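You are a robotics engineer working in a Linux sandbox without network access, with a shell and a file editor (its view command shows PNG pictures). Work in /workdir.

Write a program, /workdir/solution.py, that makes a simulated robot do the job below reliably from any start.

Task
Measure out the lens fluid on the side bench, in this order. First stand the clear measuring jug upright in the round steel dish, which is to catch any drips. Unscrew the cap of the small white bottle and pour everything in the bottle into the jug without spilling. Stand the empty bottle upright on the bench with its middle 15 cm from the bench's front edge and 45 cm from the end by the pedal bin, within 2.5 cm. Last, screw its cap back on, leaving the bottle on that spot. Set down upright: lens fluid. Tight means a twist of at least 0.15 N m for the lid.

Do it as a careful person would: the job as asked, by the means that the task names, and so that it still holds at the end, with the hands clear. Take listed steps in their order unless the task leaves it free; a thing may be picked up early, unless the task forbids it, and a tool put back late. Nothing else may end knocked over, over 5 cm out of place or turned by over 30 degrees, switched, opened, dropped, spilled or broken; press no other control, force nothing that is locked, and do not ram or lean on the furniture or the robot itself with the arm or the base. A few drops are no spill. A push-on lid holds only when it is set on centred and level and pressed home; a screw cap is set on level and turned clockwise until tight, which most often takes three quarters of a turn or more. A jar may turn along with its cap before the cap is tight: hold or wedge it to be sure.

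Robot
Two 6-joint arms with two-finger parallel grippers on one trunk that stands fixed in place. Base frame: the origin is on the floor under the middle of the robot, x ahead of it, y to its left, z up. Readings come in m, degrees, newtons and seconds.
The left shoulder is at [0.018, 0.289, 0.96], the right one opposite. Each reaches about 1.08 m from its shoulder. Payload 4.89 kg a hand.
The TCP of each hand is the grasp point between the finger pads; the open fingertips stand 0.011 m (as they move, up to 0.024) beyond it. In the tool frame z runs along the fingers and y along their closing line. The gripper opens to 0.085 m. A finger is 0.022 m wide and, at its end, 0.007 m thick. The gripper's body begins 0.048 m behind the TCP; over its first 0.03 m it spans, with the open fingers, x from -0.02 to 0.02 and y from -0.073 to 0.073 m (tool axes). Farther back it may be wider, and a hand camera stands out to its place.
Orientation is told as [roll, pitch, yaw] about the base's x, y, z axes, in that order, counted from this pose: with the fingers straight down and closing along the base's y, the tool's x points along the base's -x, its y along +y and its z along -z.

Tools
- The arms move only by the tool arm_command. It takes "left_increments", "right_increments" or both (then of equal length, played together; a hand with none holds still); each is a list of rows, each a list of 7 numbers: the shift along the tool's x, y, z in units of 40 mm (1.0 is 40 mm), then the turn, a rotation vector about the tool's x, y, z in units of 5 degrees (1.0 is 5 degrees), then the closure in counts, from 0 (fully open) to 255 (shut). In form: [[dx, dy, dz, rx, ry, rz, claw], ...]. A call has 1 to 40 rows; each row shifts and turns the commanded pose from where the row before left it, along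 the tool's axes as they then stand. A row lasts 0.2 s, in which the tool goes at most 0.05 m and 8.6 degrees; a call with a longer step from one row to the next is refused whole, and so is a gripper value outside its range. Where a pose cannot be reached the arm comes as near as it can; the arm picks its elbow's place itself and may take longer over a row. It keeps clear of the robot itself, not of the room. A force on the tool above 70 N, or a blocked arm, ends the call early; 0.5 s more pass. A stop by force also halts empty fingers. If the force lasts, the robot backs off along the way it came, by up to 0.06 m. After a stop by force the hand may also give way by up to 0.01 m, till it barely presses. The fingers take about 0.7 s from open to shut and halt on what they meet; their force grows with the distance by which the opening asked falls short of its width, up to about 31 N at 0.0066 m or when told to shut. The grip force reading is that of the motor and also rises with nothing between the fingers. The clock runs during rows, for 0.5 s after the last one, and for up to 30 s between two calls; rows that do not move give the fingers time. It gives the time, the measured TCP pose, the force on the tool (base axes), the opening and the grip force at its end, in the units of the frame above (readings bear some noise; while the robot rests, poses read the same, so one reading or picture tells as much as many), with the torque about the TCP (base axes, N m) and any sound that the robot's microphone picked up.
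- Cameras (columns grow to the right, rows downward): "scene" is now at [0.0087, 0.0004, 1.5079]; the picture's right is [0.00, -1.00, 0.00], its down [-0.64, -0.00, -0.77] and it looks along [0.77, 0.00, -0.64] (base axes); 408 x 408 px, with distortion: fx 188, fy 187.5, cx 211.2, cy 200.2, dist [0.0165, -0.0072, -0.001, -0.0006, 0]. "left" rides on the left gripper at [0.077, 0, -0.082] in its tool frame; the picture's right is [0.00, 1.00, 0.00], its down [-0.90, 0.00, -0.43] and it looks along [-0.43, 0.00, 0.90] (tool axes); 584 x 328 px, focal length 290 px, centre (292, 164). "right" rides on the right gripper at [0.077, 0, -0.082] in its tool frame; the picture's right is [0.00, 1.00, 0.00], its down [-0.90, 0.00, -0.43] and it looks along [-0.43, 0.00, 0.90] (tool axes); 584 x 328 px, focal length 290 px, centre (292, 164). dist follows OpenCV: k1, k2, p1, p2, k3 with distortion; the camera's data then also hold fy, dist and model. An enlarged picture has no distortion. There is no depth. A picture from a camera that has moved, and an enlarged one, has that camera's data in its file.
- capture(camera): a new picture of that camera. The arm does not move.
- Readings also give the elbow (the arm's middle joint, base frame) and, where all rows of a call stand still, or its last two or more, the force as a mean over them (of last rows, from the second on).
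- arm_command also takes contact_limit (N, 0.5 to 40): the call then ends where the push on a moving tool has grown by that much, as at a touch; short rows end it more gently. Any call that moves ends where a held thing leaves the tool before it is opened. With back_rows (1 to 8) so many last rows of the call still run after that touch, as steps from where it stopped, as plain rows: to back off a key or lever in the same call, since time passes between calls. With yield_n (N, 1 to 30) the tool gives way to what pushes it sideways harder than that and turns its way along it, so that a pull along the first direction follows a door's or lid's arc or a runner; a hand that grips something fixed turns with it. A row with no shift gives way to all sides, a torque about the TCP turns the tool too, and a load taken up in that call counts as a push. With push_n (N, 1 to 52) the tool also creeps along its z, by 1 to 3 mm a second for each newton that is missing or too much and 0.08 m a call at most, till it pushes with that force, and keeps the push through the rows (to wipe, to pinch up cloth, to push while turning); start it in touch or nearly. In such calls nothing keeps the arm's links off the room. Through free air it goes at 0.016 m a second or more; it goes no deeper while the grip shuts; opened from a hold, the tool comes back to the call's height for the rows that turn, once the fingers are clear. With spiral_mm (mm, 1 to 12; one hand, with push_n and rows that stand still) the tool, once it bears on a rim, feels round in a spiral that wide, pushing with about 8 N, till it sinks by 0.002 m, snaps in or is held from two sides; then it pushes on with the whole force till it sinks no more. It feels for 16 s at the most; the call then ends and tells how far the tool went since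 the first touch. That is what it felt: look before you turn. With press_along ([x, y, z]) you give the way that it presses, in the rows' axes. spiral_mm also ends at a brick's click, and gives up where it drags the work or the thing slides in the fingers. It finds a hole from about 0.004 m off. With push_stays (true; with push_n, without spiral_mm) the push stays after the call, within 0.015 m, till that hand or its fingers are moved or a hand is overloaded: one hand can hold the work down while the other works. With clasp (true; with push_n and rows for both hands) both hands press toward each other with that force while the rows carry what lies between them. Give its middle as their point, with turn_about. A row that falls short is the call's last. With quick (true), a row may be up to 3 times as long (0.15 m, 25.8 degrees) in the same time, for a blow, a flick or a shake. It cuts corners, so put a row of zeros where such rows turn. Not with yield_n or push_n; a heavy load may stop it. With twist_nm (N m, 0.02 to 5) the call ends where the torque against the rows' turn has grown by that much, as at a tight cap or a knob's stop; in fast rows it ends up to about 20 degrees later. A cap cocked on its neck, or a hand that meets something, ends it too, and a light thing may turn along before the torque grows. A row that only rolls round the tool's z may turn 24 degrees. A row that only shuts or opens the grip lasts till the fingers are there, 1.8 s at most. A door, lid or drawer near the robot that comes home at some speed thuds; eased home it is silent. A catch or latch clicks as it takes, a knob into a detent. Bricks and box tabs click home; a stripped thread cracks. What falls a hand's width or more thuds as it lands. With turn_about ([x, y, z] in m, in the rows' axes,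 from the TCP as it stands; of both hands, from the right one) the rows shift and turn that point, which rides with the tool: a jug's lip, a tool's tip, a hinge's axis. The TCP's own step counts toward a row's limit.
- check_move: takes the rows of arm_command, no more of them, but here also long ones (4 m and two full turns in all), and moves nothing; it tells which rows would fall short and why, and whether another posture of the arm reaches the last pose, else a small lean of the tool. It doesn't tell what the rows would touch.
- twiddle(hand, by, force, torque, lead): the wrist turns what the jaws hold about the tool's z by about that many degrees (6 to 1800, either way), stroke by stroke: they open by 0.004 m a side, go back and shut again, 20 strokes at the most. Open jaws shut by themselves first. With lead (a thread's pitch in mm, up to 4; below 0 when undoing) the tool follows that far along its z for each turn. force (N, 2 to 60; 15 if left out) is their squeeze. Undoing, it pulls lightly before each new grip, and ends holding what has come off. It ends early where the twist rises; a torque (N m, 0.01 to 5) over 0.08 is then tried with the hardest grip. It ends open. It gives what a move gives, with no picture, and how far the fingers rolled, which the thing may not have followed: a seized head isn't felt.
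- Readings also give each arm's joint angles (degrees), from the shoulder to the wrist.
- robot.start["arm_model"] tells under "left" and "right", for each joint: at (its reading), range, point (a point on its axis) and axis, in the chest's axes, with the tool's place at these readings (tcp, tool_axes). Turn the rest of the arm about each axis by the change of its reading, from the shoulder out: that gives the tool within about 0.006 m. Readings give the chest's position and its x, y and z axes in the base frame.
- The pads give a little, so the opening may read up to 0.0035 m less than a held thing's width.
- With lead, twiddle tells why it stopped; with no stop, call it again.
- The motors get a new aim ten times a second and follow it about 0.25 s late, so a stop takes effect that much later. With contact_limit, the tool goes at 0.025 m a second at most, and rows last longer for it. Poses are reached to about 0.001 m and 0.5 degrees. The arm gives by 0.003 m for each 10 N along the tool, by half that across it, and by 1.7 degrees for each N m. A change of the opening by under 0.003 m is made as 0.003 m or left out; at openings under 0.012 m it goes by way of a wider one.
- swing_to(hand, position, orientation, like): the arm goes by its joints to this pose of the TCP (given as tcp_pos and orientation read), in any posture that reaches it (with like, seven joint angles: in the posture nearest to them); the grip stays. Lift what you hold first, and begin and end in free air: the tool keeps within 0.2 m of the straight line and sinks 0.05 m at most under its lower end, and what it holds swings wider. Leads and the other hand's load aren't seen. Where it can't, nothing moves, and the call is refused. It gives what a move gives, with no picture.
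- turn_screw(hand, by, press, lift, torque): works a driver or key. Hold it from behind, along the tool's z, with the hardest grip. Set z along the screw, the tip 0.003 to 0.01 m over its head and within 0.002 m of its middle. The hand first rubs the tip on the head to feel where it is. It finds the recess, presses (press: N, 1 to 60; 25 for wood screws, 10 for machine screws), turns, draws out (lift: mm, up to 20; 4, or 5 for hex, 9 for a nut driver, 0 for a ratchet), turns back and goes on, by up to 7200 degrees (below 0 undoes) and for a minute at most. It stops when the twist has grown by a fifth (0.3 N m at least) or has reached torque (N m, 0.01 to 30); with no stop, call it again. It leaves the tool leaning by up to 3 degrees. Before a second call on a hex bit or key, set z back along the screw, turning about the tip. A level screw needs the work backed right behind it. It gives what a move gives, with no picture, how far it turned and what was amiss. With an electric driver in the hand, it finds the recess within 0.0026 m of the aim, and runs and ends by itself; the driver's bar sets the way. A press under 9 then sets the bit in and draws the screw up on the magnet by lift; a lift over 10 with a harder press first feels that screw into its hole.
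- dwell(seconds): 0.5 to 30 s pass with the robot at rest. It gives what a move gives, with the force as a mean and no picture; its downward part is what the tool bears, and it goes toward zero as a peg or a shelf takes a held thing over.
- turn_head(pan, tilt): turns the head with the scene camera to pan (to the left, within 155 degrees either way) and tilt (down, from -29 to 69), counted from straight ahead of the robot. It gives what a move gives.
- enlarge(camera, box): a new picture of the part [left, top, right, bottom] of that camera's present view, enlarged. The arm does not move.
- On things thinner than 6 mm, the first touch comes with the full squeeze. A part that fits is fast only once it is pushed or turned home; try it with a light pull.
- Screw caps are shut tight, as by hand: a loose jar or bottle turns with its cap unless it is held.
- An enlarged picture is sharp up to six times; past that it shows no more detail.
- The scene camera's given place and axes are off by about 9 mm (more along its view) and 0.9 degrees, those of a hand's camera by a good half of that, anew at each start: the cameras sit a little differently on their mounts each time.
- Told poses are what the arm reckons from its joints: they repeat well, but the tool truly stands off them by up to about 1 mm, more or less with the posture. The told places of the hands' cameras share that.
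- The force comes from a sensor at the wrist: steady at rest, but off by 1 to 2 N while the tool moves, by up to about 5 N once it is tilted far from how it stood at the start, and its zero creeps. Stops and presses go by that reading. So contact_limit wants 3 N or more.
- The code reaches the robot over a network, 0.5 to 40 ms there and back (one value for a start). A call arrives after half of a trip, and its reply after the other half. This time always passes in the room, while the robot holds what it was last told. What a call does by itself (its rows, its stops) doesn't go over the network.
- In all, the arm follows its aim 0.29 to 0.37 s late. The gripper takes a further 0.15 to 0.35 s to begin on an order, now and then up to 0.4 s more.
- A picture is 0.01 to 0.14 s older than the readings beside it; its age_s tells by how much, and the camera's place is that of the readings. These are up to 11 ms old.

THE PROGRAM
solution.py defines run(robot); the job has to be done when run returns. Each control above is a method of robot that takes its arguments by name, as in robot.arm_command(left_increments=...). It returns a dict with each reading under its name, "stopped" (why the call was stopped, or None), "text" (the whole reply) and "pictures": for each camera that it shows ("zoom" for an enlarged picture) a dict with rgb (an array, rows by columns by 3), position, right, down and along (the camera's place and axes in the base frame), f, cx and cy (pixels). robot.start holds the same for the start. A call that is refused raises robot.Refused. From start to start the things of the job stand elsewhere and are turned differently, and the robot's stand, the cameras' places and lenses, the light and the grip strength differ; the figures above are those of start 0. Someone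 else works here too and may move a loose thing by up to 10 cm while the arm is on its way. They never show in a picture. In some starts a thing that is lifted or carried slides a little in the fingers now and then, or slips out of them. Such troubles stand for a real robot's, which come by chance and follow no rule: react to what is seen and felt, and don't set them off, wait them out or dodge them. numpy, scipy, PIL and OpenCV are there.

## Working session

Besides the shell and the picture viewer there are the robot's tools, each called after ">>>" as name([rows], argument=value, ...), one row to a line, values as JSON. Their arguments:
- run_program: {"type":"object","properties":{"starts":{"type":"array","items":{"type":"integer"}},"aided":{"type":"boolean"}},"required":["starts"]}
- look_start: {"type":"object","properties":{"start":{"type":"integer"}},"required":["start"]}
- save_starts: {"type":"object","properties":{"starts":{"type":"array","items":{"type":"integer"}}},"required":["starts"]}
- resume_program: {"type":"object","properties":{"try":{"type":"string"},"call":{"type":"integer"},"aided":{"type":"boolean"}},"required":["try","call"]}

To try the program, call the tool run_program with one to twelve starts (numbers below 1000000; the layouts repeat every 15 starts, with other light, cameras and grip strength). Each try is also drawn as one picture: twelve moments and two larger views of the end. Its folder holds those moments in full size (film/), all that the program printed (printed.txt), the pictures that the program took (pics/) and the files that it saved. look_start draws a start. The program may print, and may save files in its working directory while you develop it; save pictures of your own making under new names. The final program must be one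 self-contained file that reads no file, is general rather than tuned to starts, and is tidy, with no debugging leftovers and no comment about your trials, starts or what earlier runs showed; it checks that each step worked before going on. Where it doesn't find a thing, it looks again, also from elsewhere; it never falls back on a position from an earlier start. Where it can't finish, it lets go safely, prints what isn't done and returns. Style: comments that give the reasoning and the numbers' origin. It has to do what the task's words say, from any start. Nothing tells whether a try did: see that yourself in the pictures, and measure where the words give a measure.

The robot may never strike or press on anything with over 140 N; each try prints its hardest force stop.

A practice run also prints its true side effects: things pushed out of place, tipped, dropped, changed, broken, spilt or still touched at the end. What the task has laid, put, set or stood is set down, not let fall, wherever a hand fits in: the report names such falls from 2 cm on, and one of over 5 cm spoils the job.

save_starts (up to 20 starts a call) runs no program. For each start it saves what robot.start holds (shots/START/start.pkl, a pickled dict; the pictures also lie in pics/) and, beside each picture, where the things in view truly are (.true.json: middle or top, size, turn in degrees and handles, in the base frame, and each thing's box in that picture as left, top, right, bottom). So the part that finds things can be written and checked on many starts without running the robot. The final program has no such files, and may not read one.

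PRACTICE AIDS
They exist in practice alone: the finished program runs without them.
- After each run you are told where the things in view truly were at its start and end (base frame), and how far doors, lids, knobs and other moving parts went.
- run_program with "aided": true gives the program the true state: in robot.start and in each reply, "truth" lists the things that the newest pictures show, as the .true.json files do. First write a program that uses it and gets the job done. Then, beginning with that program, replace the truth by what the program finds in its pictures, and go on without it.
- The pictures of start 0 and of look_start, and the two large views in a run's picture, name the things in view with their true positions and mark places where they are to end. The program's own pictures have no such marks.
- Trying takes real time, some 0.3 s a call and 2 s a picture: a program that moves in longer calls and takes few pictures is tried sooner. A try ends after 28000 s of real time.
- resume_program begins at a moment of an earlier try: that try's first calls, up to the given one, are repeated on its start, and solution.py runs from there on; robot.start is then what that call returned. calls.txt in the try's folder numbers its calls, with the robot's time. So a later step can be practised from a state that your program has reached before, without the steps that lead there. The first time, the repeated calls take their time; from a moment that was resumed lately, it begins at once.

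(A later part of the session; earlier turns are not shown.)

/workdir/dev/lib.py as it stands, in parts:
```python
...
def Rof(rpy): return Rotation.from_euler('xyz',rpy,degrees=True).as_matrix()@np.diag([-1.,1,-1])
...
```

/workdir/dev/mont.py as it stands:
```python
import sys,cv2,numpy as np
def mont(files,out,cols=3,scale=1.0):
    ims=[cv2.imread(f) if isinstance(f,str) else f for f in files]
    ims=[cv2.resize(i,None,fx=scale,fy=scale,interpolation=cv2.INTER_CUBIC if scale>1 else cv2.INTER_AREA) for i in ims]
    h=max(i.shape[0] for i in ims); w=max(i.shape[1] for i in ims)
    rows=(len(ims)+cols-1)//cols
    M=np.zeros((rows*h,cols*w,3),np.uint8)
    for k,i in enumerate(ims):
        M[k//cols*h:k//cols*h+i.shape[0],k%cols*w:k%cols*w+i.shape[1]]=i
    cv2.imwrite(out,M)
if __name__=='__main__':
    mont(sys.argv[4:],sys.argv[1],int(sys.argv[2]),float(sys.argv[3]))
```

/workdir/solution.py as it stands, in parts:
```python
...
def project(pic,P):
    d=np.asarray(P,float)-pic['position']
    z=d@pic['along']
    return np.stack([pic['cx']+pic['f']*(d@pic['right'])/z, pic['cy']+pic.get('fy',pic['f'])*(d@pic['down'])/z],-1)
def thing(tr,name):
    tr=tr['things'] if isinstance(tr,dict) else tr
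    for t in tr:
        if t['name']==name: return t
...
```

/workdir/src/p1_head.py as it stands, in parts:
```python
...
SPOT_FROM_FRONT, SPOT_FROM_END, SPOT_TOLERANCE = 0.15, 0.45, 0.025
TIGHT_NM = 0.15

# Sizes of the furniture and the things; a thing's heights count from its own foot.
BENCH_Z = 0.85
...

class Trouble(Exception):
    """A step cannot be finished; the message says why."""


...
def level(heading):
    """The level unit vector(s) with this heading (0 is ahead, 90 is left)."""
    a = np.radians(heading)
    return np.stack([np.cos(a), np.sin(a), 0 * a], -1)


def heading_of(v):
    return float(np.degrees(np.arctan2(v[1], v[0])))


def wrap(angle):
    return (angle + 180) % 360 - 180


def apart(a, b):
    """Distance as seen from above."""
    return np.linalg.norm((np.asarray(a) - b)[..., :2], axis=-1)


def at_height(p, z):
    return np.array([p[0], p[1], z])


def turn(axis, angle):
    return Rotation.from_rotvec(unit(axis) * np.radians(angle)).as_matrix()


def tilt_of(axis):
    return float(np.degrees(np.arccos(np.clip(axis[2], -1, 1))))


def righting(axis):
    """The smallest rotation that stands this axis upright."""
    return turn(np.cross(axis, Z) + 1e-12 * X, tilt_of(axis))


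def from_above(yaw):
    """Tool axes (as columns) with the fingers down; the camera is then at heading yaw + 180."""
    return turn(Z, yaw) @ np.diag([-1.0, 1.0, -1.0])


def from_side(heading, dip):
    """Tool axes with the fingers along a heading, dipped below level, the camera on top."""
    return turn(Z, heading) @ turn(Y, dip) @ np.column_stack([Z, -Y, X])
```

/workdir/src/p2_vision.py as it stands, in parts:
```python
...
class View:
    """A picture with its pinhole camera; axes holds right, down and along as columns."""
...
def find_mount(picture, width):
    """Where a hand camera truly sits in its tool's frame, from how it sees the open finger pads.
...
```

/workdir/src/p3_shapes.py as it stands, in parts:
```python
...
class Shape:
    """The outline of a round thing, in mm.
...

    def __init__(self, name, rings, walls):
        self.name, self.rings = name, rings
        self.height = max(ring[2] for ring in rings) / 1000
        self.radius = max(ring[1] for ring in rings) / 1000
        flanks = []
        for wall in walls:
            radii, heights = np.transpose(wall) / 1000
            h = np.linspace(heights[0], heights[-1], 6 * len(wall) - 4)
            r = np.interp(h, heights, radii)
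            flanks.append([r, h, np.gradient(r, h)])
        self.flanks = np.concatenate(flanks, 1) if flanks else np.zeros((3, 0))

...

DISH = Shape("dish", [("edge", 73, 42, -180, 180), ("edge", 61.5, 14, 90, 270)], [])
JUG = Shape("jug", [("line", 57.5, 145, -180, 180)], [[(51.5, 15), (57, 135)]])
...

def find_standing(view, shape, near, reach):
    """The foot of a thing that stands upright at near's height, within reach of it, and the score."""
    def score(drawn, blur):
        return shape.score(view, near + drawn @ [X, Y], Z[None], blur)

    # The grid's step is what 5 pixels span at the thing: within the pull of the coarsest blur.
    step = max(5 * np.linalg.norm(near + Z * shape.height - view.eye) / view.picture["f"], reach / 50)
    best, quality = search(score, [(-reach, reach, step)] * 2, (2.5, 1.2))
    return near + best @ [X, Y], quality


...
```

View /workdir/v/a.png

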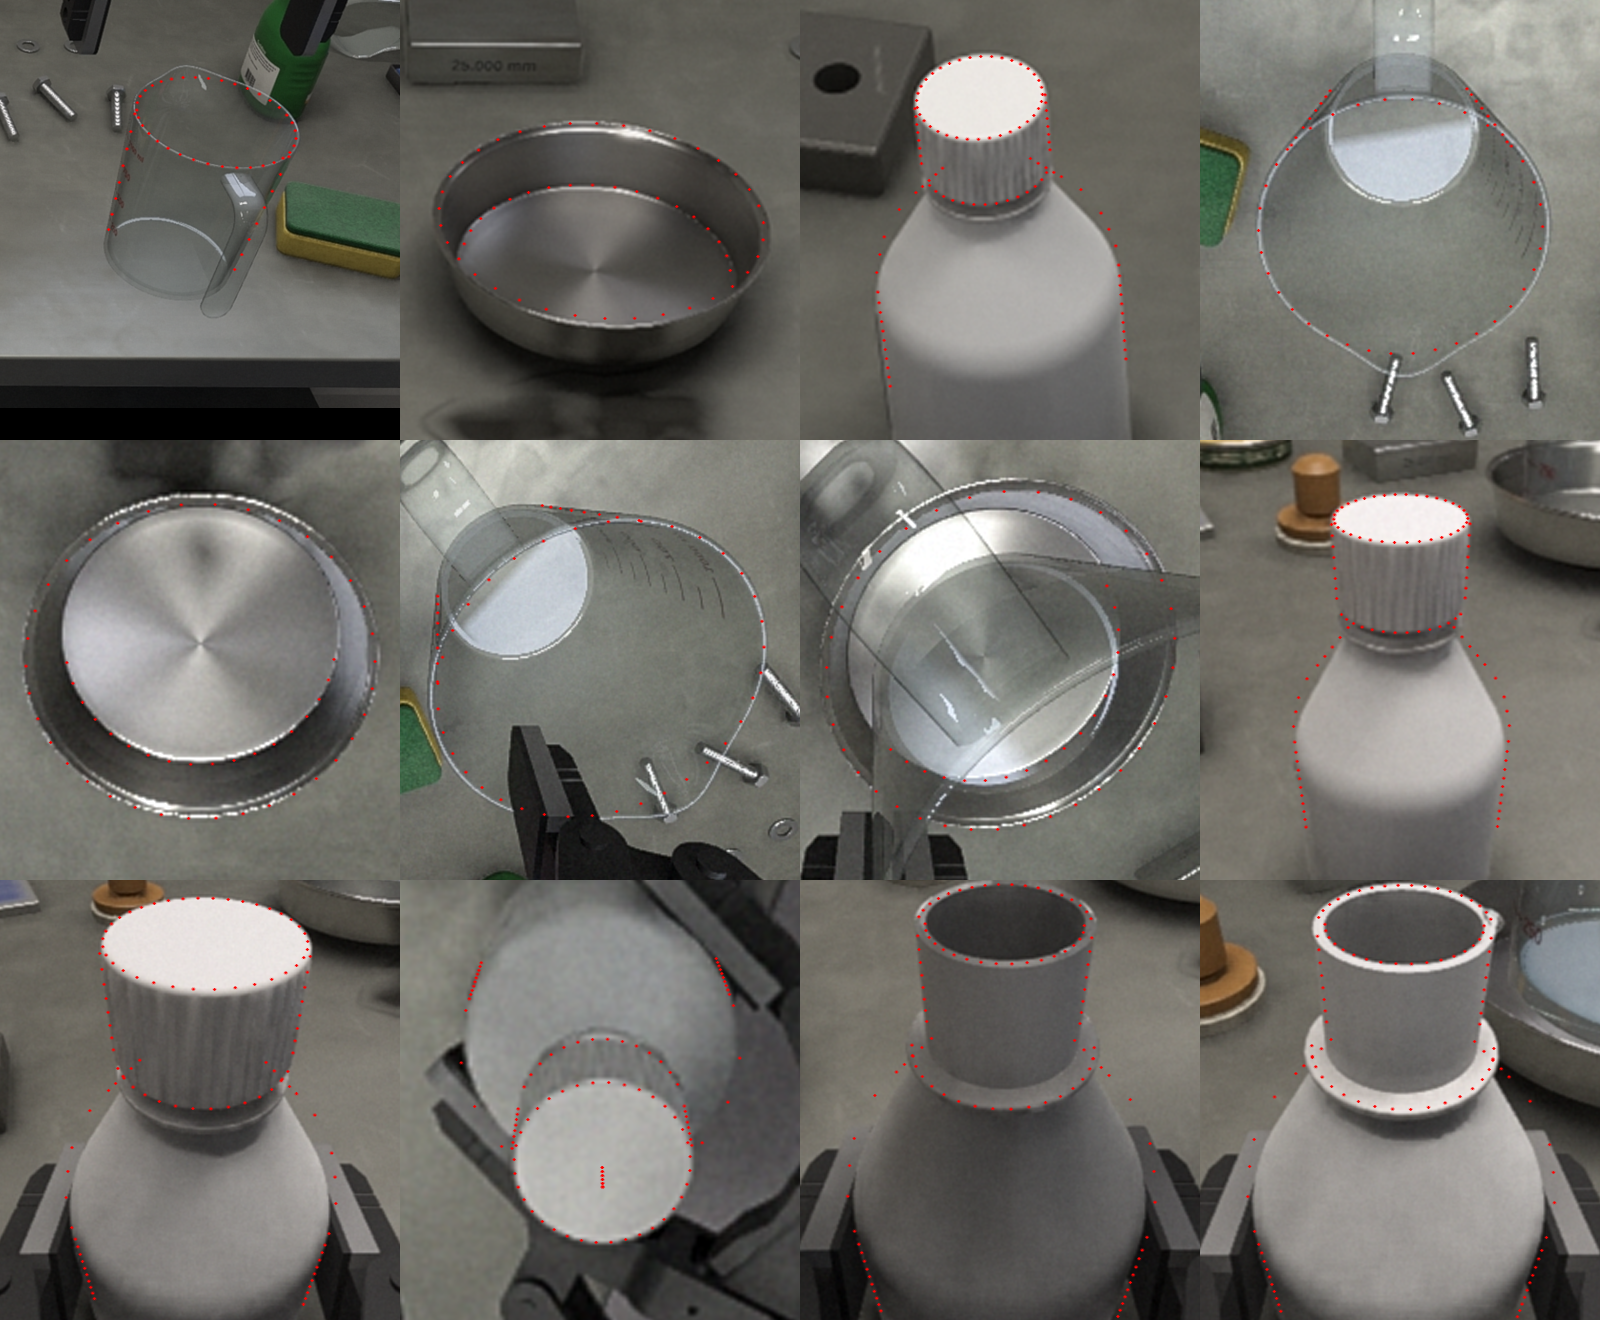

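```bash
cd /workdir/dev && cat > t8.py <<'E'
from lib import *
for i in range(4):
    s=pickle.load(open(f'../shots/{i}/start.pkl','rb'))
    print([ (Rof(s[h+'_orientation']).T@(s['pictures'][h]['position']-s[h+'_tcp_pos'])*1000).round(1) for h in('left','right')])
for r in('003','005','007'):
    for e in pickle.load(open(f'../runs/{r}_start0/log.pkl','rb'))[:12]:
        h=e['cam']; s=e['state']
        if h!='scene': print(r,h,e['tag'],(Rof(s[h+'_orientation']).T@(e['pic']['position']-s[h+'_tcp_pos'])*1000).round(1),(Rof(s[h+'_orientation']).T@e['pic']['along']).round(4))
E
python t8.py; grep -h "" ../runs/012_start11/trace.txt | grep -E "^bot_(lift|carry|set)" | cut -c1-220;  grep -E "^jug" ../runs/011_start1/trace.txt ../runs/011_start4/trace.txt -h | cut -c1-200
```

```text
[array([ 77.4,  -0.6, -82.6]), array([ 76.3,  -0.3, -81.4])]
[array([ 77.3,   0.8, -82.8]), array([ 77.3,  -0.5, -81.3])]
[array([ 76.7,   0.4, -82.6]), array([ 77.6,  -0.1, -81.3])]
[array([ 77.3,   0.4, -82.7]), array([ 77.1,  -0.7, -81.2])]
003 right jug [ 76.5   0.  -81.5] [-0.4306  0.0009  0.9026]
003 right jugz [ 76.6   0.  -81.5] [-0.4308  0.0009  0.9025]
003 right dish [ 76.2   0.  -81.5] [-0.4307  0.0004  0.9025]
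003 left bot [ 77.4  -0.5 -82.4] [-0.4291  0.0003  0.9033]
003 left claw60 [ 77.2  -0.4 -82.8] [-0.4295  0.0001  0.9031]
003 left claw120 [ 77.2  -0.4 -82.8] [-0.4295  0.0001  0.9032]
003 left claw180 [ 77.2  -0.4 -82.8] [-0.4295  0.0001  0.9032]
003 left claw230 [ 77.2  -0.4 -82.8] [-0.4295  0.0001  0.9032]
005 right pre [ 76.4   0.2 -81.5] [-0.4298  0.0009  0.9029]
005 right lifted [ 76.3   0.2 -81.4] [-0.4291  0.0004  0.9032]
005 right over [ 76.4   0.2 -81.4] [-0.43   -0.0003  0.9029]
005 right set [ 76.3   0.2 -81.6] [-0.4287  0.0004  0.9034]
005 left pre [ 77.7   0.7 -82. ] [-0.4311 -0.0004  0.9022]
005 left held [ 77.6   0.6 -81.8] [-0.4308  0.0002  0.9024]
005 right above [ 77.2  -0.4 -81.7] [-0.4309 -0.0009  0.9024]
005 right on [ 76.9  -0.5 -81.3] [-0.4304  0.0007  0.9026]
005 left on [ 77.6   0.7 -81.8] [-0.4308  0.0001  0.9023]
005 left tw [ 77.6   0.6 -81.9] [-0.4309 -0.      0.9023]
005 right tw [ 77.4   0.1 -81.4] [-0.4305 -0.0007  0.9025]
007 left capup [ 77.9   0.4 -81.8] [-0.4309 -0.0003  0.9024]
007 right capup [ 77.4   0.1 -81.5] [-0.4305 -0.0005  0.9025]
007 left open [ 77.9   0.6 -81.6] [-0.431  -0.0018  0.9024]
007 left p55 [ 78.   -0.4 -81.7] [-0.4313 -0.0001  0.9023]
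007 left p65 [ 77.7  -0.9 -81.7] [-0.4304  0.0002  0.9026]
007 left p75 [ 77.7  -0.8 -81.9] [-0.431   0.0005  0.9023]
007 left p85 [ 77.5  -0.9 -81.6] [-0.4303 -0.0002  0.9027]
007 left p95 [ 77.4  -1.4 -81.6] [-0.4305  0.0002  0.9026]
bot_lift 33.6 L [0.6444, 0.2606, 0.9202] 0.0519 R [0.55, -0.2994, 1.2006] 0.0279  | bot [0.648, 0.26, 0.93] y-22.0 t0 | lid [0.648, 0.26, 0.979] y-22.0 t0  
bot_carry 36.2 L [0.6488, 0.0711, 0.9191] 0.0517 R [0.55, -0.2995, 1.2005] 0.0279  | bot [0.652, 0.07, 0.906] y-42.0 t4 | lid [0.651, 0.066, 0.955] y-42.0 t4  
bot_set 37.2 L [0.6487, 0.0711, 0.919] 0.0517 R [0.55, -0.2994, 1.2006] 0.0279  stopped in row 3 (left hand): the force on the tool changed by as much as was asked; the commanded pose now li 
jug_app 4.2 L [0.4428, 0.1701, 1.2461] 0.0851 R [0.7121, -0.4129, 1.0549] 0.0388  | jug [0.788, -0.373, 0.922] y-179.0 t0 | bolt [0.935, -0.27, 0.859] y-175.0 t0 | bolt [0.965, -0.325, 0.859] y-158.0 
jug_app 5.5 L [0.4429, 0.1701, 1.2461] 0.0851 R [0.7649, -0.4154, 1.0548] 0.0388  | jug [0.809, -0.374, 0.922] y-178.0 t0 | bolt [0.95, -0.38, 0.859] y166.0 t0 | bolt [0.965, -0.325, 0.859] y-158.0 t0
jug_app 7.2 L [0.4427, 0.1701, 1.2461] 0.0851 R [0.7647, -0.4155, 0.9856] 0.0407  | jug [0.8, -0.376, 0.926] y-176.0 t7 | bolt [0.95, -0.38, 0.859] y166.0 t0 | bolt [0.965, -0.325, 0.859] y-158.0 t0 |
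jug_app 9.0 L [0.4429, 0.17, 1.246] 0.0851 R [0.7654, -0.4154, 0.987] 0.0034  | jug [0.786, -0.377, 0.924] y-164.0 t2 | bolt [0.95, -0.38, 0.859] y166.0 t0 | bolt [0.965, -0.325, 0.859] y-158.0 t0 | b
jug_lift 10.8 L [0.4431, 0.1699, 1.246] 0.0851 R [0.765, -0.4157, 1.0377] 0.003  | jug [0.784, -0.379, 0.972] y-164.0 t5 | bolt [0.95, -0.38, 0.859] y166.0 t0 | bolt [0.965, -0.325, 0.859] y-158.0 t0 
jug_carry 13.9 L [0.443, 0.1699, 1.2459] 0.0851 R [0.7098, -0.1998, 1.0398] 0.003  | jug [0.729, -0.163, 0.975] y-164.0 t4 | bolt [0.965, -0.325, 0.859] y-158.0 t0 | bolt [0.95, -0.38, 0.859] y166.0 t
jug_carry 14.7 L [0.443, 0.17, 1.246] 0.0851 R [0.7076, -0.2014, 1.0397] 0.003  | jug [0.727, -0.164, 0.975] y-164.0 t4 | bolt [0.935, -0.27, 0.859] y-175.0 t0 | bolt [0.965, -0.325, 0.859] y-158.0 t0
jug_set 17.5 L [0.443, 0.1699, 1.246] 0.0851 R [0.7084, -0.2014, 1.0044] 0.003  | jug [0.727, -0.164, 0.94] y-164.0 t4 | bolt [0.935, -0.27, 0.859] y-175.0 t0 | bolt [0.965, -0.325, 0.859] y-158.0 t0 
jug_set 19.3 L [0.443, 0.17, 1.246] 0.0851 R [0.7084, -0.2013, 1.0043] 0.0281  | jug [0.726, -0.166, 0.936] y-164.0 t0 | bolt [0.935, -0.27, 0.859] y-175.0 t0 | bolt [0.965, -0.325, 0.859] y-158.0 t0 
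jug_set 20.4 L [0.4431, 0.17, 1.2459] 0.0851 R [0.7075, -0.201, 1.0343] 0.0281  | bolt [0.935, -0.27, 0.859] y-175.0 t0 | bolt [0.965, -0.325, 0.859] y-158.0 t0 | bolt [0.95, -0.38, 0.859] y166.0 t0  
jug_set 22.8 L [0.4432, 0.1698, 1.2458] 0.0851 R [0.5494, -0.2996, 1.1993] 0.0281   
jug_app 3.9 L [0.3858, 0.0415, 1.2743] 0.0853 R [0.7207, -0.4542, 1.0553] 0.0387  | bolt [0.915, -0.375, 0.859] y-158.0 t0 | bolt [0.885, -0.32, 0.859] y-175.0 t0 | washer [1.02, -0.37, 0.851] y-180.0
jug_app 4.8 L [0.3857, 0.0414, 1.2742] 0.0853 R [0.7214, -0.454, 1.0551] 0.0387  | bolt [0.9, -0.43, 0.859] y166.0 t0 | bolt [0.915, -0.375, 0.859] y-158.0 t0 | bolt [0.885, -0.32, 0.859] y-175.0 t0 |
jug_app 6.5 L [0.3857, 0.0414, 1.2743] 0.0853 R [0.7209, -0.454, 0.9847] 0.0387  | jug [0.826, -0.39, 0.922] y2.0 t0 | bolt [0.9, -0.43, 0.859] y166.0 t0 | bolt [0.915, -0.375, 0.859] y-158.0 t0 | bol
jug_app 8.4 L [0.3857, 0.0414, 1.2743] 0.0853 R [0.7209, -0.454, 0.9847] 0.0  | bolt [0.9, -0.43, 0.859] y166.0 t0 | bolt [0.915, -0.375, 0.859] y-158.0 t0 | bolt [0.885, -0.32, 0.859] y-175.0 t0 | wa
jug_lift 10.4 L [0.3857, 0.0414, 1.2743] 0.0853 R [0.7207, -0.454, 1.04] 0.0  | bolt [0.9, -0.43, 0.859] y166.0 t0 | bolt [0.915, -0.375, 0.859] y-158.0 t0 | bolt [0.885, -0.32, 0.859] y-175.0 t0 | wa
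jug_lift 13.9 L [0.3857, 0.0414, 1.2743] 0.0853 R [0.7207, -0.454, 1.04] 0.0  | bolt [0.9, -0.43, 0.859] y166.0 t0 | bolt [0.915, -0.375, 0.859] y-158.0 t0 | bolt [0.885, -0.32, 0.859] y-175.0 t0 | wa
jug_lift pic  | bolt [0.9, -0.43, 0.859] y166.0 t0 | bolt [0.915, -0.375, 0.859] y-158.0 t0 | bolt [0.885, -0.32, 0.859] y-175.0 t0 | washer [1.02, -0.42, 0.851] y-180.0 t0 | washer [1.02, -0.37, 0.85
jug_lift pic  | bolt [0.9, -0.43, 0.859] y166.0 t0 | bolt [0.915, -0.375, 0.859] y-158.0 t0 | bolt [0.885, -0.32, 0.859] y-175.0 t0 | washer [1.02, -0.42, 0.851] y-180.0 t0 | washer [1.02, -0.37, 0.85
jug_lift pic  | bolt [0.9, -0.43, 0.859] y166.0 t0 | bolt [0.915, -0.375, 0.859] y-158.0 t0 | bolt [0.885, -0.32, 0.859] y-175.0 t0 | washer [1.02, -0.42, 0.851] y-180.0 t0 | washer [1.02, -0.37, 0.85
```

```bash
cd /workdir && python - <<'E'
s=open('src/p1_head.py').read()
a=s.index("# Sizes of the furniture"); b=s.index("class Trouble")
s=s[:a]+'''# Sizes of the furniture and the things (their outlines follow further down).
BENCH_Z, BENCH_LENGTH, BENCH_DEPTH = 0.85, 1.30, 0.46
JUG_SPOUT_R, JUG_HANDLE_R = 0.069, 0.10
DISH_FLOOR_H = 0.014
CAP_ON_H = 0.0945                 # the shut cap's lower edge over the bottle's foot
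THREAD_PITCH = 0.0033

# How the left hand holds the bottle.
HEADING = -25                     # the way the left arm points when it reaches for mid bench
PICK_DIP = 25                     # keeps the hand's body 3 cm up, over things that lie about
WORK_DIP = 15                     # keeps its camera under the right hand's knuckles at the cap
GRIP = 0.045                      # the pads' height: on the straight wall, near the centre of mass
GRIP_SHORT = 0.004                # at the bottle's width the pads' middle is this far past the TCP

# The right hand's TCP over the cap's lower edge: the fingertips, 23.5 mm on, then just miss the collar.
CAP_GRIP = 0.0255
CAP_YAWS = HEADING - 55, HEADING + 55     # a stroke in which no knuckle swings past the left camera

EYE_Z = BENCH_Z + 0.37            # a hand whose camera is this high is clear of all on the bench
OVER_JUG_Z = BENCH_Z + 0.20       # a TCP this high carries the cap 15 mm clear over the jug in the dish
TOUCH_N = 4                       # just over the force sensor's error in motion
STRAY = 0.13                      # how far to search round a thing's last place: 10 cm moved, 3 cm misjudged


'''+s[b:]
open('src/p1_head.py','w').write(s)
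s=open('src/p3_shapes.py').read()
a=s.index('DISH = Shape('); b=s.index("def find_standing")
s=s[:a]+'''DISH = Shape("dish", 0.2, [("edge", 73, 42, -180, 180), ("edge", 61.5, 14, 90, 270)], [])
JUG = Shape("jug", 0.15, [("line", 58.5, 145, -180, 180)], [[(51.5, 15), (58, 135)]])
CAP = Shape("cap", 0.2, [("edge", 13.5, 19, -180, 180), ("edge", 14, 0, -70, 70)], [[(14, 1), (14, 17)]])
BODY = [(27, 30), (27, 60), (24, 68), (12.5, 84)]
SHUT_BOTTLE = Shape("bottle", 0.2, [("edge", 13.5, 113, -180, 180), ("edge", 14, 94.5, -70, 70)], [BODY, [(14, 96), (14, 112)]])
OPEN_BOTTLE = Shape("open bottle", 0.2, [("edge", 9.8, 110, -180, 180), ("edge", 11.3, 110, 90, 270), ("edge", 13.3, 91, -90, 90)], [BODY, [(11.3, 96), (11.3, 109)]])


'''+s[b:]
s=s.replace("def __init__(self, name, rings, walls):\n        self.name, self.rings = name, rings","def __init__(self, name, least, rings, walls):\n        self.name, self.least, self.rings = name, least, rings")
open('src/p3_shapes.py','w').write(s)
E
cat > src/p4_arm.py <<'E'


# ---------------------------------------------------------------- arms

class Arm:
    """One arm with its gripper and camera. readings, shared by both arms, holds the newest replies."""

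    def __init__(self, robot, readings, side):
        self.robot, self.readings, self.side = robot, readings, side
        self.claw = 0
        self.mount = None

    def read(self, name):
        return np.array(self.readings[f"{self.side}_{name}"])

    @property
    def pos(self):
        return self.read("tcp_pos")

    @property
    def axes(self):
        return Rotation.from_euler("xyz", self.read("orientation"), degrees=True).as_matrix() @ from_above(0)

    @property
    def holding(self):
        """Told to shut, yet kept apart: the thinnest thing here, the jug's wall, reads 3 mm."""
        return self.claw == 255 and self.read("width") > 0.0015

    def rows(self, poses, step, swing):
        """Rows that go straight from pose to pose, by at most step and swing in each."""
        pos, axes, rows = self.pos, self.axes, []
        for next_pos, next_axes in poses:
            twist = Rotation.from_matrix(axes.T @ next_axes).as_rotvec(degrees=True)
            count = int(max(np.linalg.norm(next_pos - pos) / step, np.linalg.norm(twist) / swing)) + 1
            for i in range(count):
                now = axes @ Rotation.from_rotvec(twist * i / count, degrees=True).as_matrix()
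                rows.append(np.r_[(next_pos - pos) @ now / 0.04 / count, twist / 5 / count, self.claw].tolist())
            pos, axes = next_pos, next_axes
        return rows

    def send(self, rows, **options):
        """Play the rows, 40 to a call. Returns why they were stopped, or None."""
        for i in range(0, len(rows), 40):
            self.readings.update(self.robot.arm_command(**{self.side + "_increments": rows[i:i + 40]}, **options))
            if self.readings["stopped"]:
                break
        return self.readings["stopped"]

    def reaches(self, poses):
        reply = self.robot.check_move(**{self.side + "_increments": self.rows(poses, 0.2, 45)})
        return "fall short" not in reply["text"]

    def follow(self, poses, step=0.03, swing=7, **options):
        """Go through the poses. Returns whether a limit given in the options ended the move."""
        # Asked for too much, the arm would go somewhere near instead, and knock things over there.
        if not self.reaches(poses):
            raise Trouble(f"the {self.side} hand cannot reach {poses[-1][0].round(2)}")
        stopped = self.send(self.rows(poses, step, swing), **options)
        if stopped and not options:
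            raise Trouble(stopped)
        return bool(stopped)

    def move(self, pos, axes=None, **how):
        return self.follow([(pos, self.axes if axes is None else axes)], **how)

    def feel(self, pos, axes=None):
        """Move slowly and stop at a touch. Returns whether there was one."""
        return self.move(pos, axes, step=0.004, contact_limit=TOUCH_N)

    def open(self, width=0.085):
        self.claw = round(255 * (1 - width / 0.085))
        self.send([[0] * 6 + [self.claw]] * 3)

    def shut_on(self, name, least, most):
        """Shut the fingers, and check by their opening that they have the named thing."""
        self.open(0)
        if not least < self.read("width") < most:
            self.open(min(most + 0.025, 0.085))
            raise Trouble(f"the {self.side} hand did not get hold of the {name}")

    def rest(self, seconds=0.5):
        """Let the arm settle. Returns the mean force on the tool."""
        self.readings.update(self.robot.dwell(seconds=seconds))
        return self.read("mean force")

    def look(self):
        self.rest()
        picture = self.robot.capture(camera=self.side)["pictures"][self.side]
        return View(picture, self.pos + self.axes @ self.mount[0], self.axes @ self.mount[1])

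    def rise(self):
        """Draw the fingers back from what they stand round, and go up to where the way is free."""
        if self.pos[2] < OVER_JUG_Z - 0.01:
            back = self.pos - 0.07 * at_height(self.axes[:, 2], 0)
            self.follow([(back + 0.02 * Z, self.axes), (at_height(back, OVER_JUG_Z), self.axes)], step=0.02)

    def viewpoint(self, target, axes):
        """The pose with these axes in which the camera, at EYE_Z, looks straight at the target."""
        along = axes @ self.mount[1][:, 2]
        return target + along * (EYE_Z - target[2]) / along[2] - axes @ self.mount[0], axes

    def calibrate(self):
        """Find the camera's mount; if the pads don't stand out, bring other ground behind them."""
        for _ in range(3):
            picture = self.robot.capture(camera=self.side)["pictures"][self.side]
            *self.mount, quality = find_mount(picture, self.read("width"))
            if quality > 0.35:
                return
            self.move(self.pos + 0.05 * X)
        raise Trouble(f"the {self.side} camera does not show its fingers")
E
cat > src/p5_job.py <<'E'


# ---------------------------------------------------------------- the job

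class Job:
    """The steps of the job. Each checks its own result, and can be begun anew after a Trouble."""

    def __init__(self, robot):
        self.robot = robot
        readings = dict(robot.start)
        self.left, self.right = Arm(robot, readings, "left"), Arm(robot, readings, "right")
        self.corner = self.bench_heading = None
        self.jug = self.dish = self.bottle = None       # where their feet were last seen
        self.bottle_shape = SHUT_BOTTLE
        self.bottle_in_hand = None                      # its foot and axis in the left tool's frame

    # ---- finding things

    def on_bench(self, from_front, from_end):
        return self.corner + from_front * level(self.bench_heading) + from_end * level(self.bench_heading - 90)

    @property
    def spot(self):
        return self.on_bench(SPOT_FROM_FRONT, SPOT_FROM_END)

    @property
    def work_place(self):
        """Where the bottle is opened: in easy reach of both hands, with room between it and the jug."""
        return self.on_bench(SPOT_FROM_FRONT - 0.06, SPOT_FROM_END - 0.06)

    def measure_bench(self):
        """Find the corner between the front edge and the end by the pedal bin, which is the left one."""
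        self.left.calibrate()
        self.right.calibrate()
        self.park_right()
        for x, y in ((0.45, 0.52), (0.40, 0.70), (0.52, 0.35)):
            self.left.move(np.array([x, y, EYE_Z]), from_above(0))
            corner, heading, quality = find_corner(self.left.look(), (x + 0.12, y - 0.13), 0.14)
            if quality > 0.6:                           # one edge alone gives 0.5 at most
                self.corner, self.bench_heading = corner, heading
                return
        raise Trouble("the bench's corner is not to be seen")

    def park_right(self):
        """Take the right hand out of the left one's way and out of the scene camera's view of the bench."""
        self.right.rise()
        self.right.move(np.array([0.40, -0.30, BENCH_Z + 0.48]), from_above(0))

    def scene_view(self, centre, radius):
        """The scene camera's enlarged picture of a ball of this radius."""
        whole = View(self.robot.start["pictures"]["scene"])
        half = whole.picture["f"] * radius / ((centre - whole.eye) @ whole.axes[:, 2])
        middle = np.clip(whole.project(centre), half, len(whole.tone) - half)
        reply = self.robot.enlarge(camera="scene", box=np.r_[middle - half, middle + half].round().tolist())
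        return View(reply["pictures"]["zoom"])

    def guesses(self, shape, last):
        """Where to look for a thing: its last place, the scene camera's best match, then all over the bench."""
        if last is not None:
            yield last
        centres = [self.on_bench(BENCH_DEPTH / 2, d) for d in np.linspace(0.2, BENCH_LENGTH - 0.2, 4)]
        matches = [find_standing(self.scene_view(c + Z * shape.height / 2, 0.27), shape, c, 0.22) for c in centres]
        yield max(matches, key=lambda match: match[1])[0]
        for from_end, from_front in itertools.product(np.arange(0.15, BENCH_LENGTH, 0.2), (0.12, 0.32)):
            yield self.on_bench(from_front, from_end)

    def locate(self, arm, shape, last, heights=(0,)):
        """Find a thing that stands at one of these heights over the bench. Returns its foot and the view."""
        arm.rise()
        # Leaning the fingers forward lets a hand see places that it cannot get above.
        stances = ([turn(Y, -lean) @ from_above(0) for lean in (0, 15)] if arm is self.right
                   else [from_side(HEADING, PICK_DIP)])
        for guess in self.guesses(shape, last):
            poses = (arm.viewpoint(guess + Z * shape.height, axes) for axes in stances)
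            pose = next((pose for pose in poses if arm.reaches([pose])), None)
            if pose is not None:
                arm.move(*pose)
                view = arm.look()
                matches = [find_standing(view, shape, at_height(guess, BENCH_Z + h), STRAY) for h in heights]
                foot, quality = max(matches, key=lambda match: match[1])
                if quality > shape.least:
                    return foot, view
        raise Trouble(f"the {shape.name} is not to be seen standing on the bench")

    @staticmethod
    def sight(arm, shape, near, reach=STRAY):
        """The foot of a thing that should be standing in the hand camera's view."""
        foot, quality = find_standing(arm.look(), shape, near, reach)
        if quality < shape.least:
            raise Trouble(f"the {shape.name} is not where it was")
        return foot

    def close_in(self, arm, shape, foot, axes, stops):
        """Near a thing by way of stops (counted from its foot), looking at each. Returns its foot.

        Someone may move the thing meanwhile: the hand then backs out and comes in anew.
        """
        stage = 0
        for _ in range(12):
            arm.move(foot + stops[stage], axes, step=0.02)
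            before, foot = foot, self.sight(arm, shape, foot)
            if apart(before, foot) < 0.008:             # two views of a thing at rest agree this well
                stage += 1
                if stage == len(stops):
                    return foot
            elif stage:
                arm.move(before + stops[0], axes, step=0.02)
                stage = 0
        raise Trouble(f"the {shape.name} does not keep still")

    # ---- the jug

    def stand_jug(self):
        """Stand the jug in the dish, until a look from above shows it there."""
        self.put_down(self.right)
        self.right.rise()
        self.right.open()
        for _ in range(4):
            self.dish, _ = self.locate(self.right, DISH, self.dish)
            self.jug, view = self.locate(self.right, JUG, self.jug, (0, DISH_FLOOR_H))
            if apart(self.jug, self.dish) < 0.011:      # the dish's floor is this much wider than the jug's foot
                return
            self.carry_jug(find_spout(view, self.jug)[0])
        raise Trouble("the jug does not come to stand in the dish")

    def plan_pinch(self, spout, lift):
        """Where (from the jug's foot) and with which axes to pinch the wall, so that all the way is in reach."""
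        sides = [wrap(spout + sign * angle) for angle in (45, 70, 110, 135) for sign in (1, -1)]    # off spout and handle
        sides.sort(key=lambda side: abs(wrap(side + 150)))                                          # near side first
        for lean, side in itertools.product((0, 20), sides):
            out, ahead = level(side), level(side - np.copysign(90, side))
            # The jug's weight bends the pinch by 4.5 degrees; a wrist leaning out as much lets it hang plumb.
            axes = turn(np.cross(Z, out), 4.5) @ turn(np.cross(ahead, Z), lean) @ from_above(heading_of(ahead))
            pinch = (JUG.radius - 0.001) * out + (JUG.height - 0.01) * Z
            way = [self.jug + lift, self.jug, self.dish + lift, self.dish]
            if self.right.reaches([(p + pinch + 0.01 * X, axes) for p in way]):     # with 1 cm to spare
                return pinch, axes
        raise Trouble("the jug or the dish is out of reach")

    def carry_jug(self, spout):
        right = self.right
        lift = (DISH.height + 0.02) * Z
        pinch, axes = self.plan_pinch(spout, lift)
        right.open(0.04)
        self.jug = self.close_in(right, JUG, self.jug, axes, [pinch + lift])
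        if right.feel(self.jug + pinch, axes):
            raise Trouble("a finger met the jug's rim")
        right.shut_on("jug", 0.0015, 0.008)
        right.move(at_height(self.jug, BENCH_Z) + pinch + lift, axes, step=0.01)
        self.jug = None
        self.dish = self.close_in(right, DISH, self.dish, axes, [pinch + lift])
        if not right.holding:
            raise Trouble("the jug slipped out of the fingers")
        right.move(self.dish + pinch + lift, axes)
        self.put_down(right)
        self.jug = self.dish + DISH_FLOOR_H * Z
        right.rise()
        right.open()

    @staticmethod
    def put_down(arm):
        """Lower what the hand holds till it stands, and let go of it."""
        if arm.holding:
            arm.feel(at_height(arm.pos, BENCH_Z + 0.02))
            arm.open(min(arm.read("width") + 0.025, 0.085))

    # ---- the bottle

    def turn_left_hand(self):
        """Bring the left hand from pointing down to pointing ahead, in free air."""
        if self.left.axes[2, 0] < 0.5:
            pos, axes = self.left.viewpoint(self.work_place + SHUT_BOTTLE.height * Z, from_side(HEADING, PICK_DIP))
            angles = Rotation.from_matrix(axes @ from_above(0)).as_euler("xyz", degrees=True)
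            # Elbow up and the last joint in mid range: this posture has room for the roll of the pour.
            self.left.readings.update(self.robot.swing_to(
                hand="left", position=(pos + 0.05 * Z).tolist(), orientation=angles.tolist(),
                like=[15, 20, 0, 110, 30, -80, 0]))

    def grip_bottle(self, dip):
        """Shut the left hand on the standing bottle, which is between or just ahead of its fingers."""
        left = self.left
        if left.feel(self.bottle + GRIP * Z - GRIP_SHORT * level(HEADING), from_side(HEADING, dip)):
            raise Trouble("the left hand met something by the bottle")
        left.shut_on("bottle", 0.047, 0.058)
        self.bottle = self.sight(left, self.bottle_shape, self.bottle, 0.02)
        self.bottle_in_hand = (self.bottle - left.pos) @ left.axes, Z @ left.axes

    def fetch_bottle(self):
        self.turn_left_hand()
        self.left.open()
        self.bottle, _ = self.locate(self.left, self.bottle_shape, self.bottle)
        stops = [0.15 * Z - 0.11 * level(HEADING), 0.075 * Z - 0.065 * level(HEADING)]
        self.bottle = self.close_in(self.left, self.bottle_shape, self.bottle, from_side(HEADING, PICK_DIP), stops)
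        self.grip_bottle(PICK_DIP)

    def watch_bottle(self):
        """See how the bottle now sits in the fingers. Returns its foot."""
        left = self.left
        view = left.look()
        foot, axis = (left.axes @ v for v in self.bottle_in_hand)
        foot, axis, quality = find_held(view, self.bottle_shape, left.pos + foot, axis, left.axes, 0.03)
        if not left.holding or quality < self.bottle_shape.least:
            raise Trouble("the bottle has slipped from its place in the fingers")
        self.bottle = at_height(foot, BENCH_Z)
        self.bottle_in_hand = (foot - left.pos) @ left.axes, axis @ left.axes
        return foot

    def upright_at(self, foot, heading=HEADING):
        """The left hand's pose that holds the bottle upright with its foot there."""
        held_foot, held_axis = self.bottle_in_hand
        axes = righting(from_side(heading, 0) @ held_axis) @ from_side(heading, 0)
        return foot - axes @ held_foot, axes

    def carry_bottle(self, place):
        """Carry the bottle to a place, set it down and let go; short of the place if it slides onto the bench."""
        left, low = self.left, BENCH_Z + 0.025          # this clears the flat things that lie about
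        foot = self.watch_bottle()
        height = max(foot[2], low)
        for point in np.linspace(foot, place, int(apart(foot, place) / 0.07) + 2):
            left.move(*self.upright_at(at_height(point, height)), step=0.015)
            foot = self.watch_bottle()
            if foot[2] < BENCH_Z + 0.005:
                break
        if foot[2] > low + 0.01:
            left.move(*self.upright_at(at_height(place, low)), step=0.02)
            self.watch_bottle()
        if not left.feel(*self.upright_at(self.bottle - 0.008 * Z)):
            raise Trouble("the bottle does not come to bear on the bench")
        left.open(0.08)

    def stand_bottle(self, place):
        """Stand the bottle at a place and take a fresh, true hold of it there."""
        if not self.left.holding:
            self.fetch_bottle()
        for _ in range(4):
            self.carry_bottle(place)
            self.bottle = self.sight(self.left, self.bottle_shape, self.bottle, 0.03)
            arrived = apart(self.bottle, place) < SPOT_TOLERANCE / 3
            self.grip_bottle(WORK_DIP if arrived else PICK_DIP)
            if arrived:
                return
        raise Trouble("the bottle does not come to stand at its place")

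    # ---- the cap

    def grip_cap(self, foot, yaw):
        """With the fingers round or just over the cap, centre them on it at this yaw and shut them."""
        self.right.open(0.042)
        self.right.move(at_height(foot, self.right.pos[2]), from_above(yaw))
        if self.right.feel(foot + CAP_GRIP * Z):
            raise Trouble("a finger met the cap's top")
        self.right.shut_on("cap", 0.023, 0.031)

    def twist_cap(self, angle, swing, **options):
        """Turn the cap clockwise (below 0: the other way), following its thread. Returns how far it turned."""
        right = self.right
        before = heading_of(right.axes[:, 0])
        right.move(right.pos - THREAD_PITCH * angle / 360 * Z, turn(Z, -angle) @ right.axes, swing=swing, **options)
        return wrap(before - heading_of(right.axes[:, 0]))

    def unscrew(self):
        right, (first, last) = self.right, CAP_YAWS
        right.rise()
        right.open(0.06)
        right.move(at_height(self.bottle, OVER_JUG_Z), from_above(first))
        cap = self.sight(right, CAP, self.bottle + CAP_ON_H * Z, 0.01)
        for stroke in range(6):
            self.grip_cap(cap + min(stroke, 2) * (last - first) / 360 * THREAD_PITCH * Z, first)
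            self.twist_cap(first - last, 8)
            # The thread is three quarters of a turn long: from the third stroke on, a light pull tells if it is off.
            if stroke >= 2 and not right.feel(right.pos + 0.022 * Z):
                right.rise()
                self.bottle = self.sight(self.left, OPEN_BOTTLE, self.bottle, 0.02)
                self.bottle_shape = OPEN_BOTTLE
                return
        raise Trouble("the cap does not come off")

    def open_bottle(self):
        self.right.open(0.06)
        self.park_right()
        self.stand_bottle(self.work_place)
        self.unscrew()

    def seat_cap(self):
        """Set the held cap on the neck, level and down to the start of the thread."""
        right, axes = self.right, from_above(CAP_YAWS[1])
        view = right.look()
        foot, axis, quality = find_held(view, CAP, right.pos - CAP_GRIP * Z, Z, right.axes, 0.012)
        foot, axis = (foot - right.pos) @ right.axes, axis @ right.axes
        right.move(at_height(self.bottle, OVER_JUG_Z), axes)
        if tilt_of(axes @ axis) > 4:
            axes = righting(axes @ axis) @ axes
        mouth = self.bottle + OPEN_BOTTLE.height * Z - axes @ foot
        right.move(mouth + 0.008 * Z, axes, step=0.01)
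        right.rest()
        right.move(mouth - 0.02 * Z, axes, step=0.002, contact_limit=TOUCH_N)
        # Seated, the cap reaches 13 mm down over the neck; much less means that it rides on the rim.
        if right.pos[2] > mouth[2] - 0.008:
            right.send([[0] * 6 + [255]] * 5, push_n=6, spiral_mm=6)
        if right.pos[2] > mouth[2] - 0.008:
            right.rise()
            raise Trouble("the cap does not go over the neck")
        self.bottle_shape = SHUT_BOTTLE

    def screw_cap(self):
        right, (last, first) = self.right, CAP_YAWS
        turned, idle = 0, right.read("moment")[2]
        for stroke in range(5):
            if stroke:
                right.open(0.042)
                self.grip_cap(at_height(right.pos, BENCH_Z + CAP_ON_H + 0.001), first)
            turned += self.twist_cap(first - last, 6, twist_nm=TIGHT_NM)
            if right.readings["stopped"]:
                turned += self.twist_cap(35, 1.5, twist_nm=2 * TIGHT_NM)
                if right.readings["stopped"]:
                    break
        twist = right.read("moment")[2] - idle
        right.open(0.042)
        right.rise()
        print(f"cap: turned {turned:.0f} degrees, to {twist:.2f} N m")
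        if turned < 200 or twist < 1.5 * TIGHT_NM:
            raise Trouble("the cap did not run down its thread and tighten")

    def close_bottle(self):
        if self.bottle_shape is SHUT_BOTTLE:
            self.unscrew()
        self.seat_cap()
        self.screw_cap()

    # ---- the pour

    def pour_pose(self, tilt, heading):
        """The left hand's pose with the bottle rolled to the right by tilt, its mouth as low over the jug as is safe."""
        foot, axis = self.bottle_in_hand
        mouth = foot + OPEN_BOTTLE.height * axis
        axes = turn(level(heading), tilt) @ self.upright_at(self.jug, heading)[1]
        # The stream is thrown some 2 cm on, so the mouth stays that far short of the jug's middle.
        short = np.interp(tilt, [0, 40, 90, 150], [0.07, 0.025, 0.02, 0.005])
        pos = self.jug + JUG.height * Z + short * level(heading + 90) - 0.012 * level(heading) - axes @ mouth
        # Corners of the pads, the knuckles and the camera, in tool axes, and of a box round the bottle's body.
        boxes = [((-0.011, 0.011), (-0.042, 0.042), (-0.017, 0.02)), ((-0.02, 0.02), (-0.06, 0.06), (-0.025,)),
                 ((-0.02, 0.02), (-0.07, 0.07), (-0.05, -0.08)), ((-0.05, 0.098), (-0.02, 0.02), (-0.082, -0.12))]
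        corners = [np.array(corner) for box in boxes for corner in itertools.product(*box)]
        corners += [foot + h * axis + y * Y for h in (0, 0.065) for y in (-0.027, 0.027)]
        corners = pos + np.array(corners) @ axes.T
        # Over the jug and its handle all stays 15 mm above the rim; farther out it may hang lower.
        floor = pos[2] + (axes @ mouth)[2] + 0.015 - np.maximum(apart(corners, self.jug) - JUG_HANDLE_R - 0.01, 0)
        return pos + max((floor - corners[:, 2]).max(), 0.04) * Z, axes

    def pour(self):
        left = self.left
        self.right.rise()
        self.right.move(at_height(self.on_bench(0.08, 0.88), OVER_JUG_Z), from_above(CAP_YAWS[1]))
        if not left.holding:
            self.stand_bottle(self.work_place)
        for height in (0.025, 0.18):
            left.move(*self.upright_at(self.bottle + height * Z), step=0.015)
            self.watch_bottle()
        tilts = np.arange(0, 151, 10)                   # past 126 degrees the shoulder holds nothing back
        heading = next((h for h in (HEADING, HEADING + 12, HEADING - 12)
                        if left.reaches([self.pour_pose(tilt, h) for tilt in tilts])), None)
        if heading is None:
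            raise Trouble("the jug is out of the left hand's reach")
        left.move(*self.upright_at(at_height(self.jug - 0.13 * level(heading - 40), BENCH_Z + 0.18), heading), step=0.015)
        self.jug = self.sight(left, JUG, self.jug)
        left.move(*self.pour_pose(0, heading), step=0.015)
        full = left.rest(1)[2]
        for part in np.split(tilts[1:], 5):
            self.watch_bottle()
            left.follow([self.pour_pose(tilt, heading) for tilt in part], swing=2.1)
        left.rest(3)
        left.follow([self.pour_pose(tilt, heading) for tilt in tilts[-2::-1]], swing=5.1)
        print(f"poured: {left.rest(1)[2] - full:.2f} N")

    # ---- the end

    def place_bottle(self):
        self.stand_bottle(self.spot)

    def withdraw(self):
        self.park_right()
        self.left.open()
        self.bottle, _ = self.locate(self.left, SHUT_BOTTLE, self.bottle)
        print(f"bottle: {1000 * apart(self.bottle, self.spot):.0f} mm from its spot")


def run(robot):
    job = Job(robot)
    steps = [("measure the bench", job.measure_bench),
             ("stand the jug in the dish", job.stand_jug),
             ("unscrew the cap", job.open_bottle),
             ("pour the fluid into the jug", job.pour),
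             ("stand the bottle on its spot", job.place_bottle),
             ("screw the cap on", job.close_bottle),
             ("leave the bottle on its spot, with the hands clear", job.withdraw)]
    for index, (name, step) in enumerate(steps):
        for _ in range(3):
            try:
                step()
                break
            except (Trouble, robot.Refused) as trouble:
                print(f"{name}: {trouble}")
        else:
            print("NOT DONE:", "; ".join(name for name, _ in steps[index:]))
            return
E
cat > dev/hook.py <<'E'


# ================= dev hook =================
import pickle, sys as _sys, time as _time
_N={'measuring jug':'jug','steel parts dish':'dish','lens fluid bottle':'bottle','lid':'cap'}
_LOG=[]; _S={}
def _who():
    f=_sys._getframe(2); o=[]
    while f:
        if f.f_code.co_name in Job.__dict__ and f.f_code.co_name!='__init__': o.append(f.f_code.co_name)
        f=f.f_back
    return '/'.join(o[::-1][-3:])
class _Spy:
    def __init__(s,r): s.r=r; s.start=r.start; s.Refused=r.Refused; s.T={}; s.age={}; s.t=0; s.f=open('trace.txt','w'); s.note('start',r.start,''); s.last=r.start
    def note(s,n,l,who):
        o=''; s.t=l.get('time',s.t)
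        for t in l.get('truth') or []:
            if t['name']=='side bench': s.T['bench']=t
            if t['name'] not in _N: continue
            k=_N[t['name']]; old=s.T.get('o'+k); s.T[k]=t; s.age[k]=s.t
            if not old or (np.linalg.norm(np.subtract(old['centre'],t['centre']))>0.0015 or abs(old.get('tilt',0)-t.get('tilt',0))>1): s.T['o'+k]=t; o+=' | %s %s y%s t%s'%(k,t['centre'],t.get('yaw'),t.get('tilt'))
        if 'time' in l:
            s.last=l
            extra=[x for x in l['text'].split('\n') if 'sound' in x or 'hear' in x]
            print(who,n[:5],l['time'],'L',l['left_tcp_pos'],l['left_width'],l['left_force'],'R',l['right_tcp_pos'],l['right_orientation'][2],l['right_width'],l['right_force'],l['right_moment'][2],o,(l['stopped'] or ''),*extra,file=s.f,flush=True)
        elif n=='check_move' and 'short' in l['text']: print(who,l['text'],file=s.f,flush=True)
        elif o: print(who,'pic',o,file=s.f,flush=True)
    def __getattr__(s,n):
        def f(**k):
            l=getattr(s.r,n)(**k); s.note(n,l,_who()); return l
        return f
def _tf(n):
    t=_S['spy'].T.get(n.split()[-1])
    if t is None: return None
    p=np.array(t['centre'])-Z*t['size'][2]/2
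    return p-0.013*level(t['yaw']) if n=='jug' else p
def _wrap(fn):
    def g(view,*a):
        r=fn(view,*a); spy=_S['spy']; n=fn.__name__; name=a[0].name if isinstance(a[0],Shape) else ''; err=None; more=''
        if n=='find_corner' and 'bench' in spy.T: err=r[0]-(np.array(spy.T['bench']['top'])+[-.23,.65,0]); more='hd %.2f'%r[1]
        elif n=='find_standing' and _tf(name) is not None: err=r[0]-_tf(name)
        elif n=='find_held':
            more='tilt %.1f'%tilt_of(r[1]); t=spy.T.get(name.split()[-1])
            if t: err=r[0]+r[1]*t['size'][2]/2-t['centre']; more+='/%s'%t['tilt']
        elif n=='find_spout': more='spout %.0f'%r[0]+(' err %.0f'%wrap(r[0]-180-spy.T['jug']['yaw']) if 'jug' in spy.T else '')
        print('   #%d'%len(_LOG),_who(),n,name,'q %.2f'%r[-1],np.round(r[0],4),'err',None if err is None else (err*1000).round(1),more,file=spy.f,flush=True)
        _LOG.append(dict(fn=n,who=_who(),pic=view.picture,eye=view.eye,axes=view.axes,name=name,args=a[1:] if name else a,res=r,err=err,T=dict(spy.T),age={k:spy.t-v for k,v in spy.age.items()},t=spy.t,state={k:v for k,v in spy.last.items() if k not in('pictures','text','arm_model','truth')}))
        return r
    return g
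find_corner,find_standing,find_held,find_spout=map(_wrap,(find_corner,find_standing,find_held,find_spout))
_run=run
def run(robot):
    _S['spy']=_Spy(robot); _LOG.clear()
    try: _run(_S['spy'])
    finally: pickle.dump(_LOG,open('log.pkl','wb'))
E
cat > mk.sh <<'E'
#!/bin/bash
cd /workdir; cat src/p*.py > solution.py; [ "$1" = dev ] && cat dev/hook.py >> solution.py; python -c "import ast;ast.parse(open('solution.py').read())"; wc -l solution.py
E
chmod +x mk.sh; ./mk.sh dev; df -h . | tail -1
```

```text
890 solution.py
/dev/vda        252G  1.6G   80G   2% /
```

>>> run_program(starts=[0], aided=true)

```text
start 0: the program ran to its end; ended at 324 s after 291 calls; force stops 0; side effects: lens fluid is still touched; lens fluid/cap is still touched; picture: runs/014_start0/film.png
truly, at the start (base frame, m): measuring jug middle [0.685, -0.37, 0.922], turned 180.0 degrees; steel parts dish middle [0.818, -0.135, 0.871], turned -79.0 degrees; lens fluid bottle middle [0.625, 0.095, 0.905], turned 119.0 degrees; side bench top [0.82, -0.2, 0.85], turned -180.0 degrees; lid middle [0.625, 0.095, 0.954], turned 119.0 degrees
truly, at the end (base frame, m): measuring jug middle [0.806, -0.135, 0.936], turned -178.0 degrees; steel parts dish middle [0.818, -0.135, 0.871], turned -79.0 degrees; lens fluid bottle middle [0.736, -0.003, 0.905], turned 116.0 degrees; side bench top [0.82, -0.2, 0.85], turned -180.0 degrees; lid middle [0.736, -0.002, 1.035], turned 145.0 degrees; felt wax applicator middle [0.9, 0.02, 0.874], turned -180.0 degrees; clamp bar middle [0.75, 0.2, 0.858], turned -100.0 degrees; cover plate middle [0.98, 0.15, 0.854], turned -90.0 degrees; setting block middle [1.02, -0.1, 0.862], turned -90.0 degrees; bolt middle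 [0.885, -0.27, 0.859], turned -175.0 degrees; wire brush middle [0.76, 0.36, 0.87], turned -172.0 degrees; tin of guard wax middle [1.1, 0.02, 0.86], turned -180.0 degrees; bolt middle [0.915, -0.325, 0.859], turned -158.0 degrees; washer middle [1.02, -0.27, 0.851], turned -180.0 degrees; bolt middle [0.9, -0.38, 0.859], turned 166.0 degrees; sanding block middle [1.0, 0.33, 0.865], turned -160.0 degrees
truly, parts that move: degreaser spray trigger turns from 0 (shut) to 20 (open) degrees: -0 at the start, -0 to -0 on the way, -0 at the end
poured: 0.95 N
cap: turned 272 degrees, to 0.01 N m
screw the cap on: the cap did not run down its thread and tighten
screw the cap on: the right hand cannot reach [ 0.73 -0.    1.  ]
screw the cap on: the right hand cannot reach [ 0.73 -0.    1.01]
NOT DONE: screw the cap on; leave the bottle on its spot, with the hands clear
```

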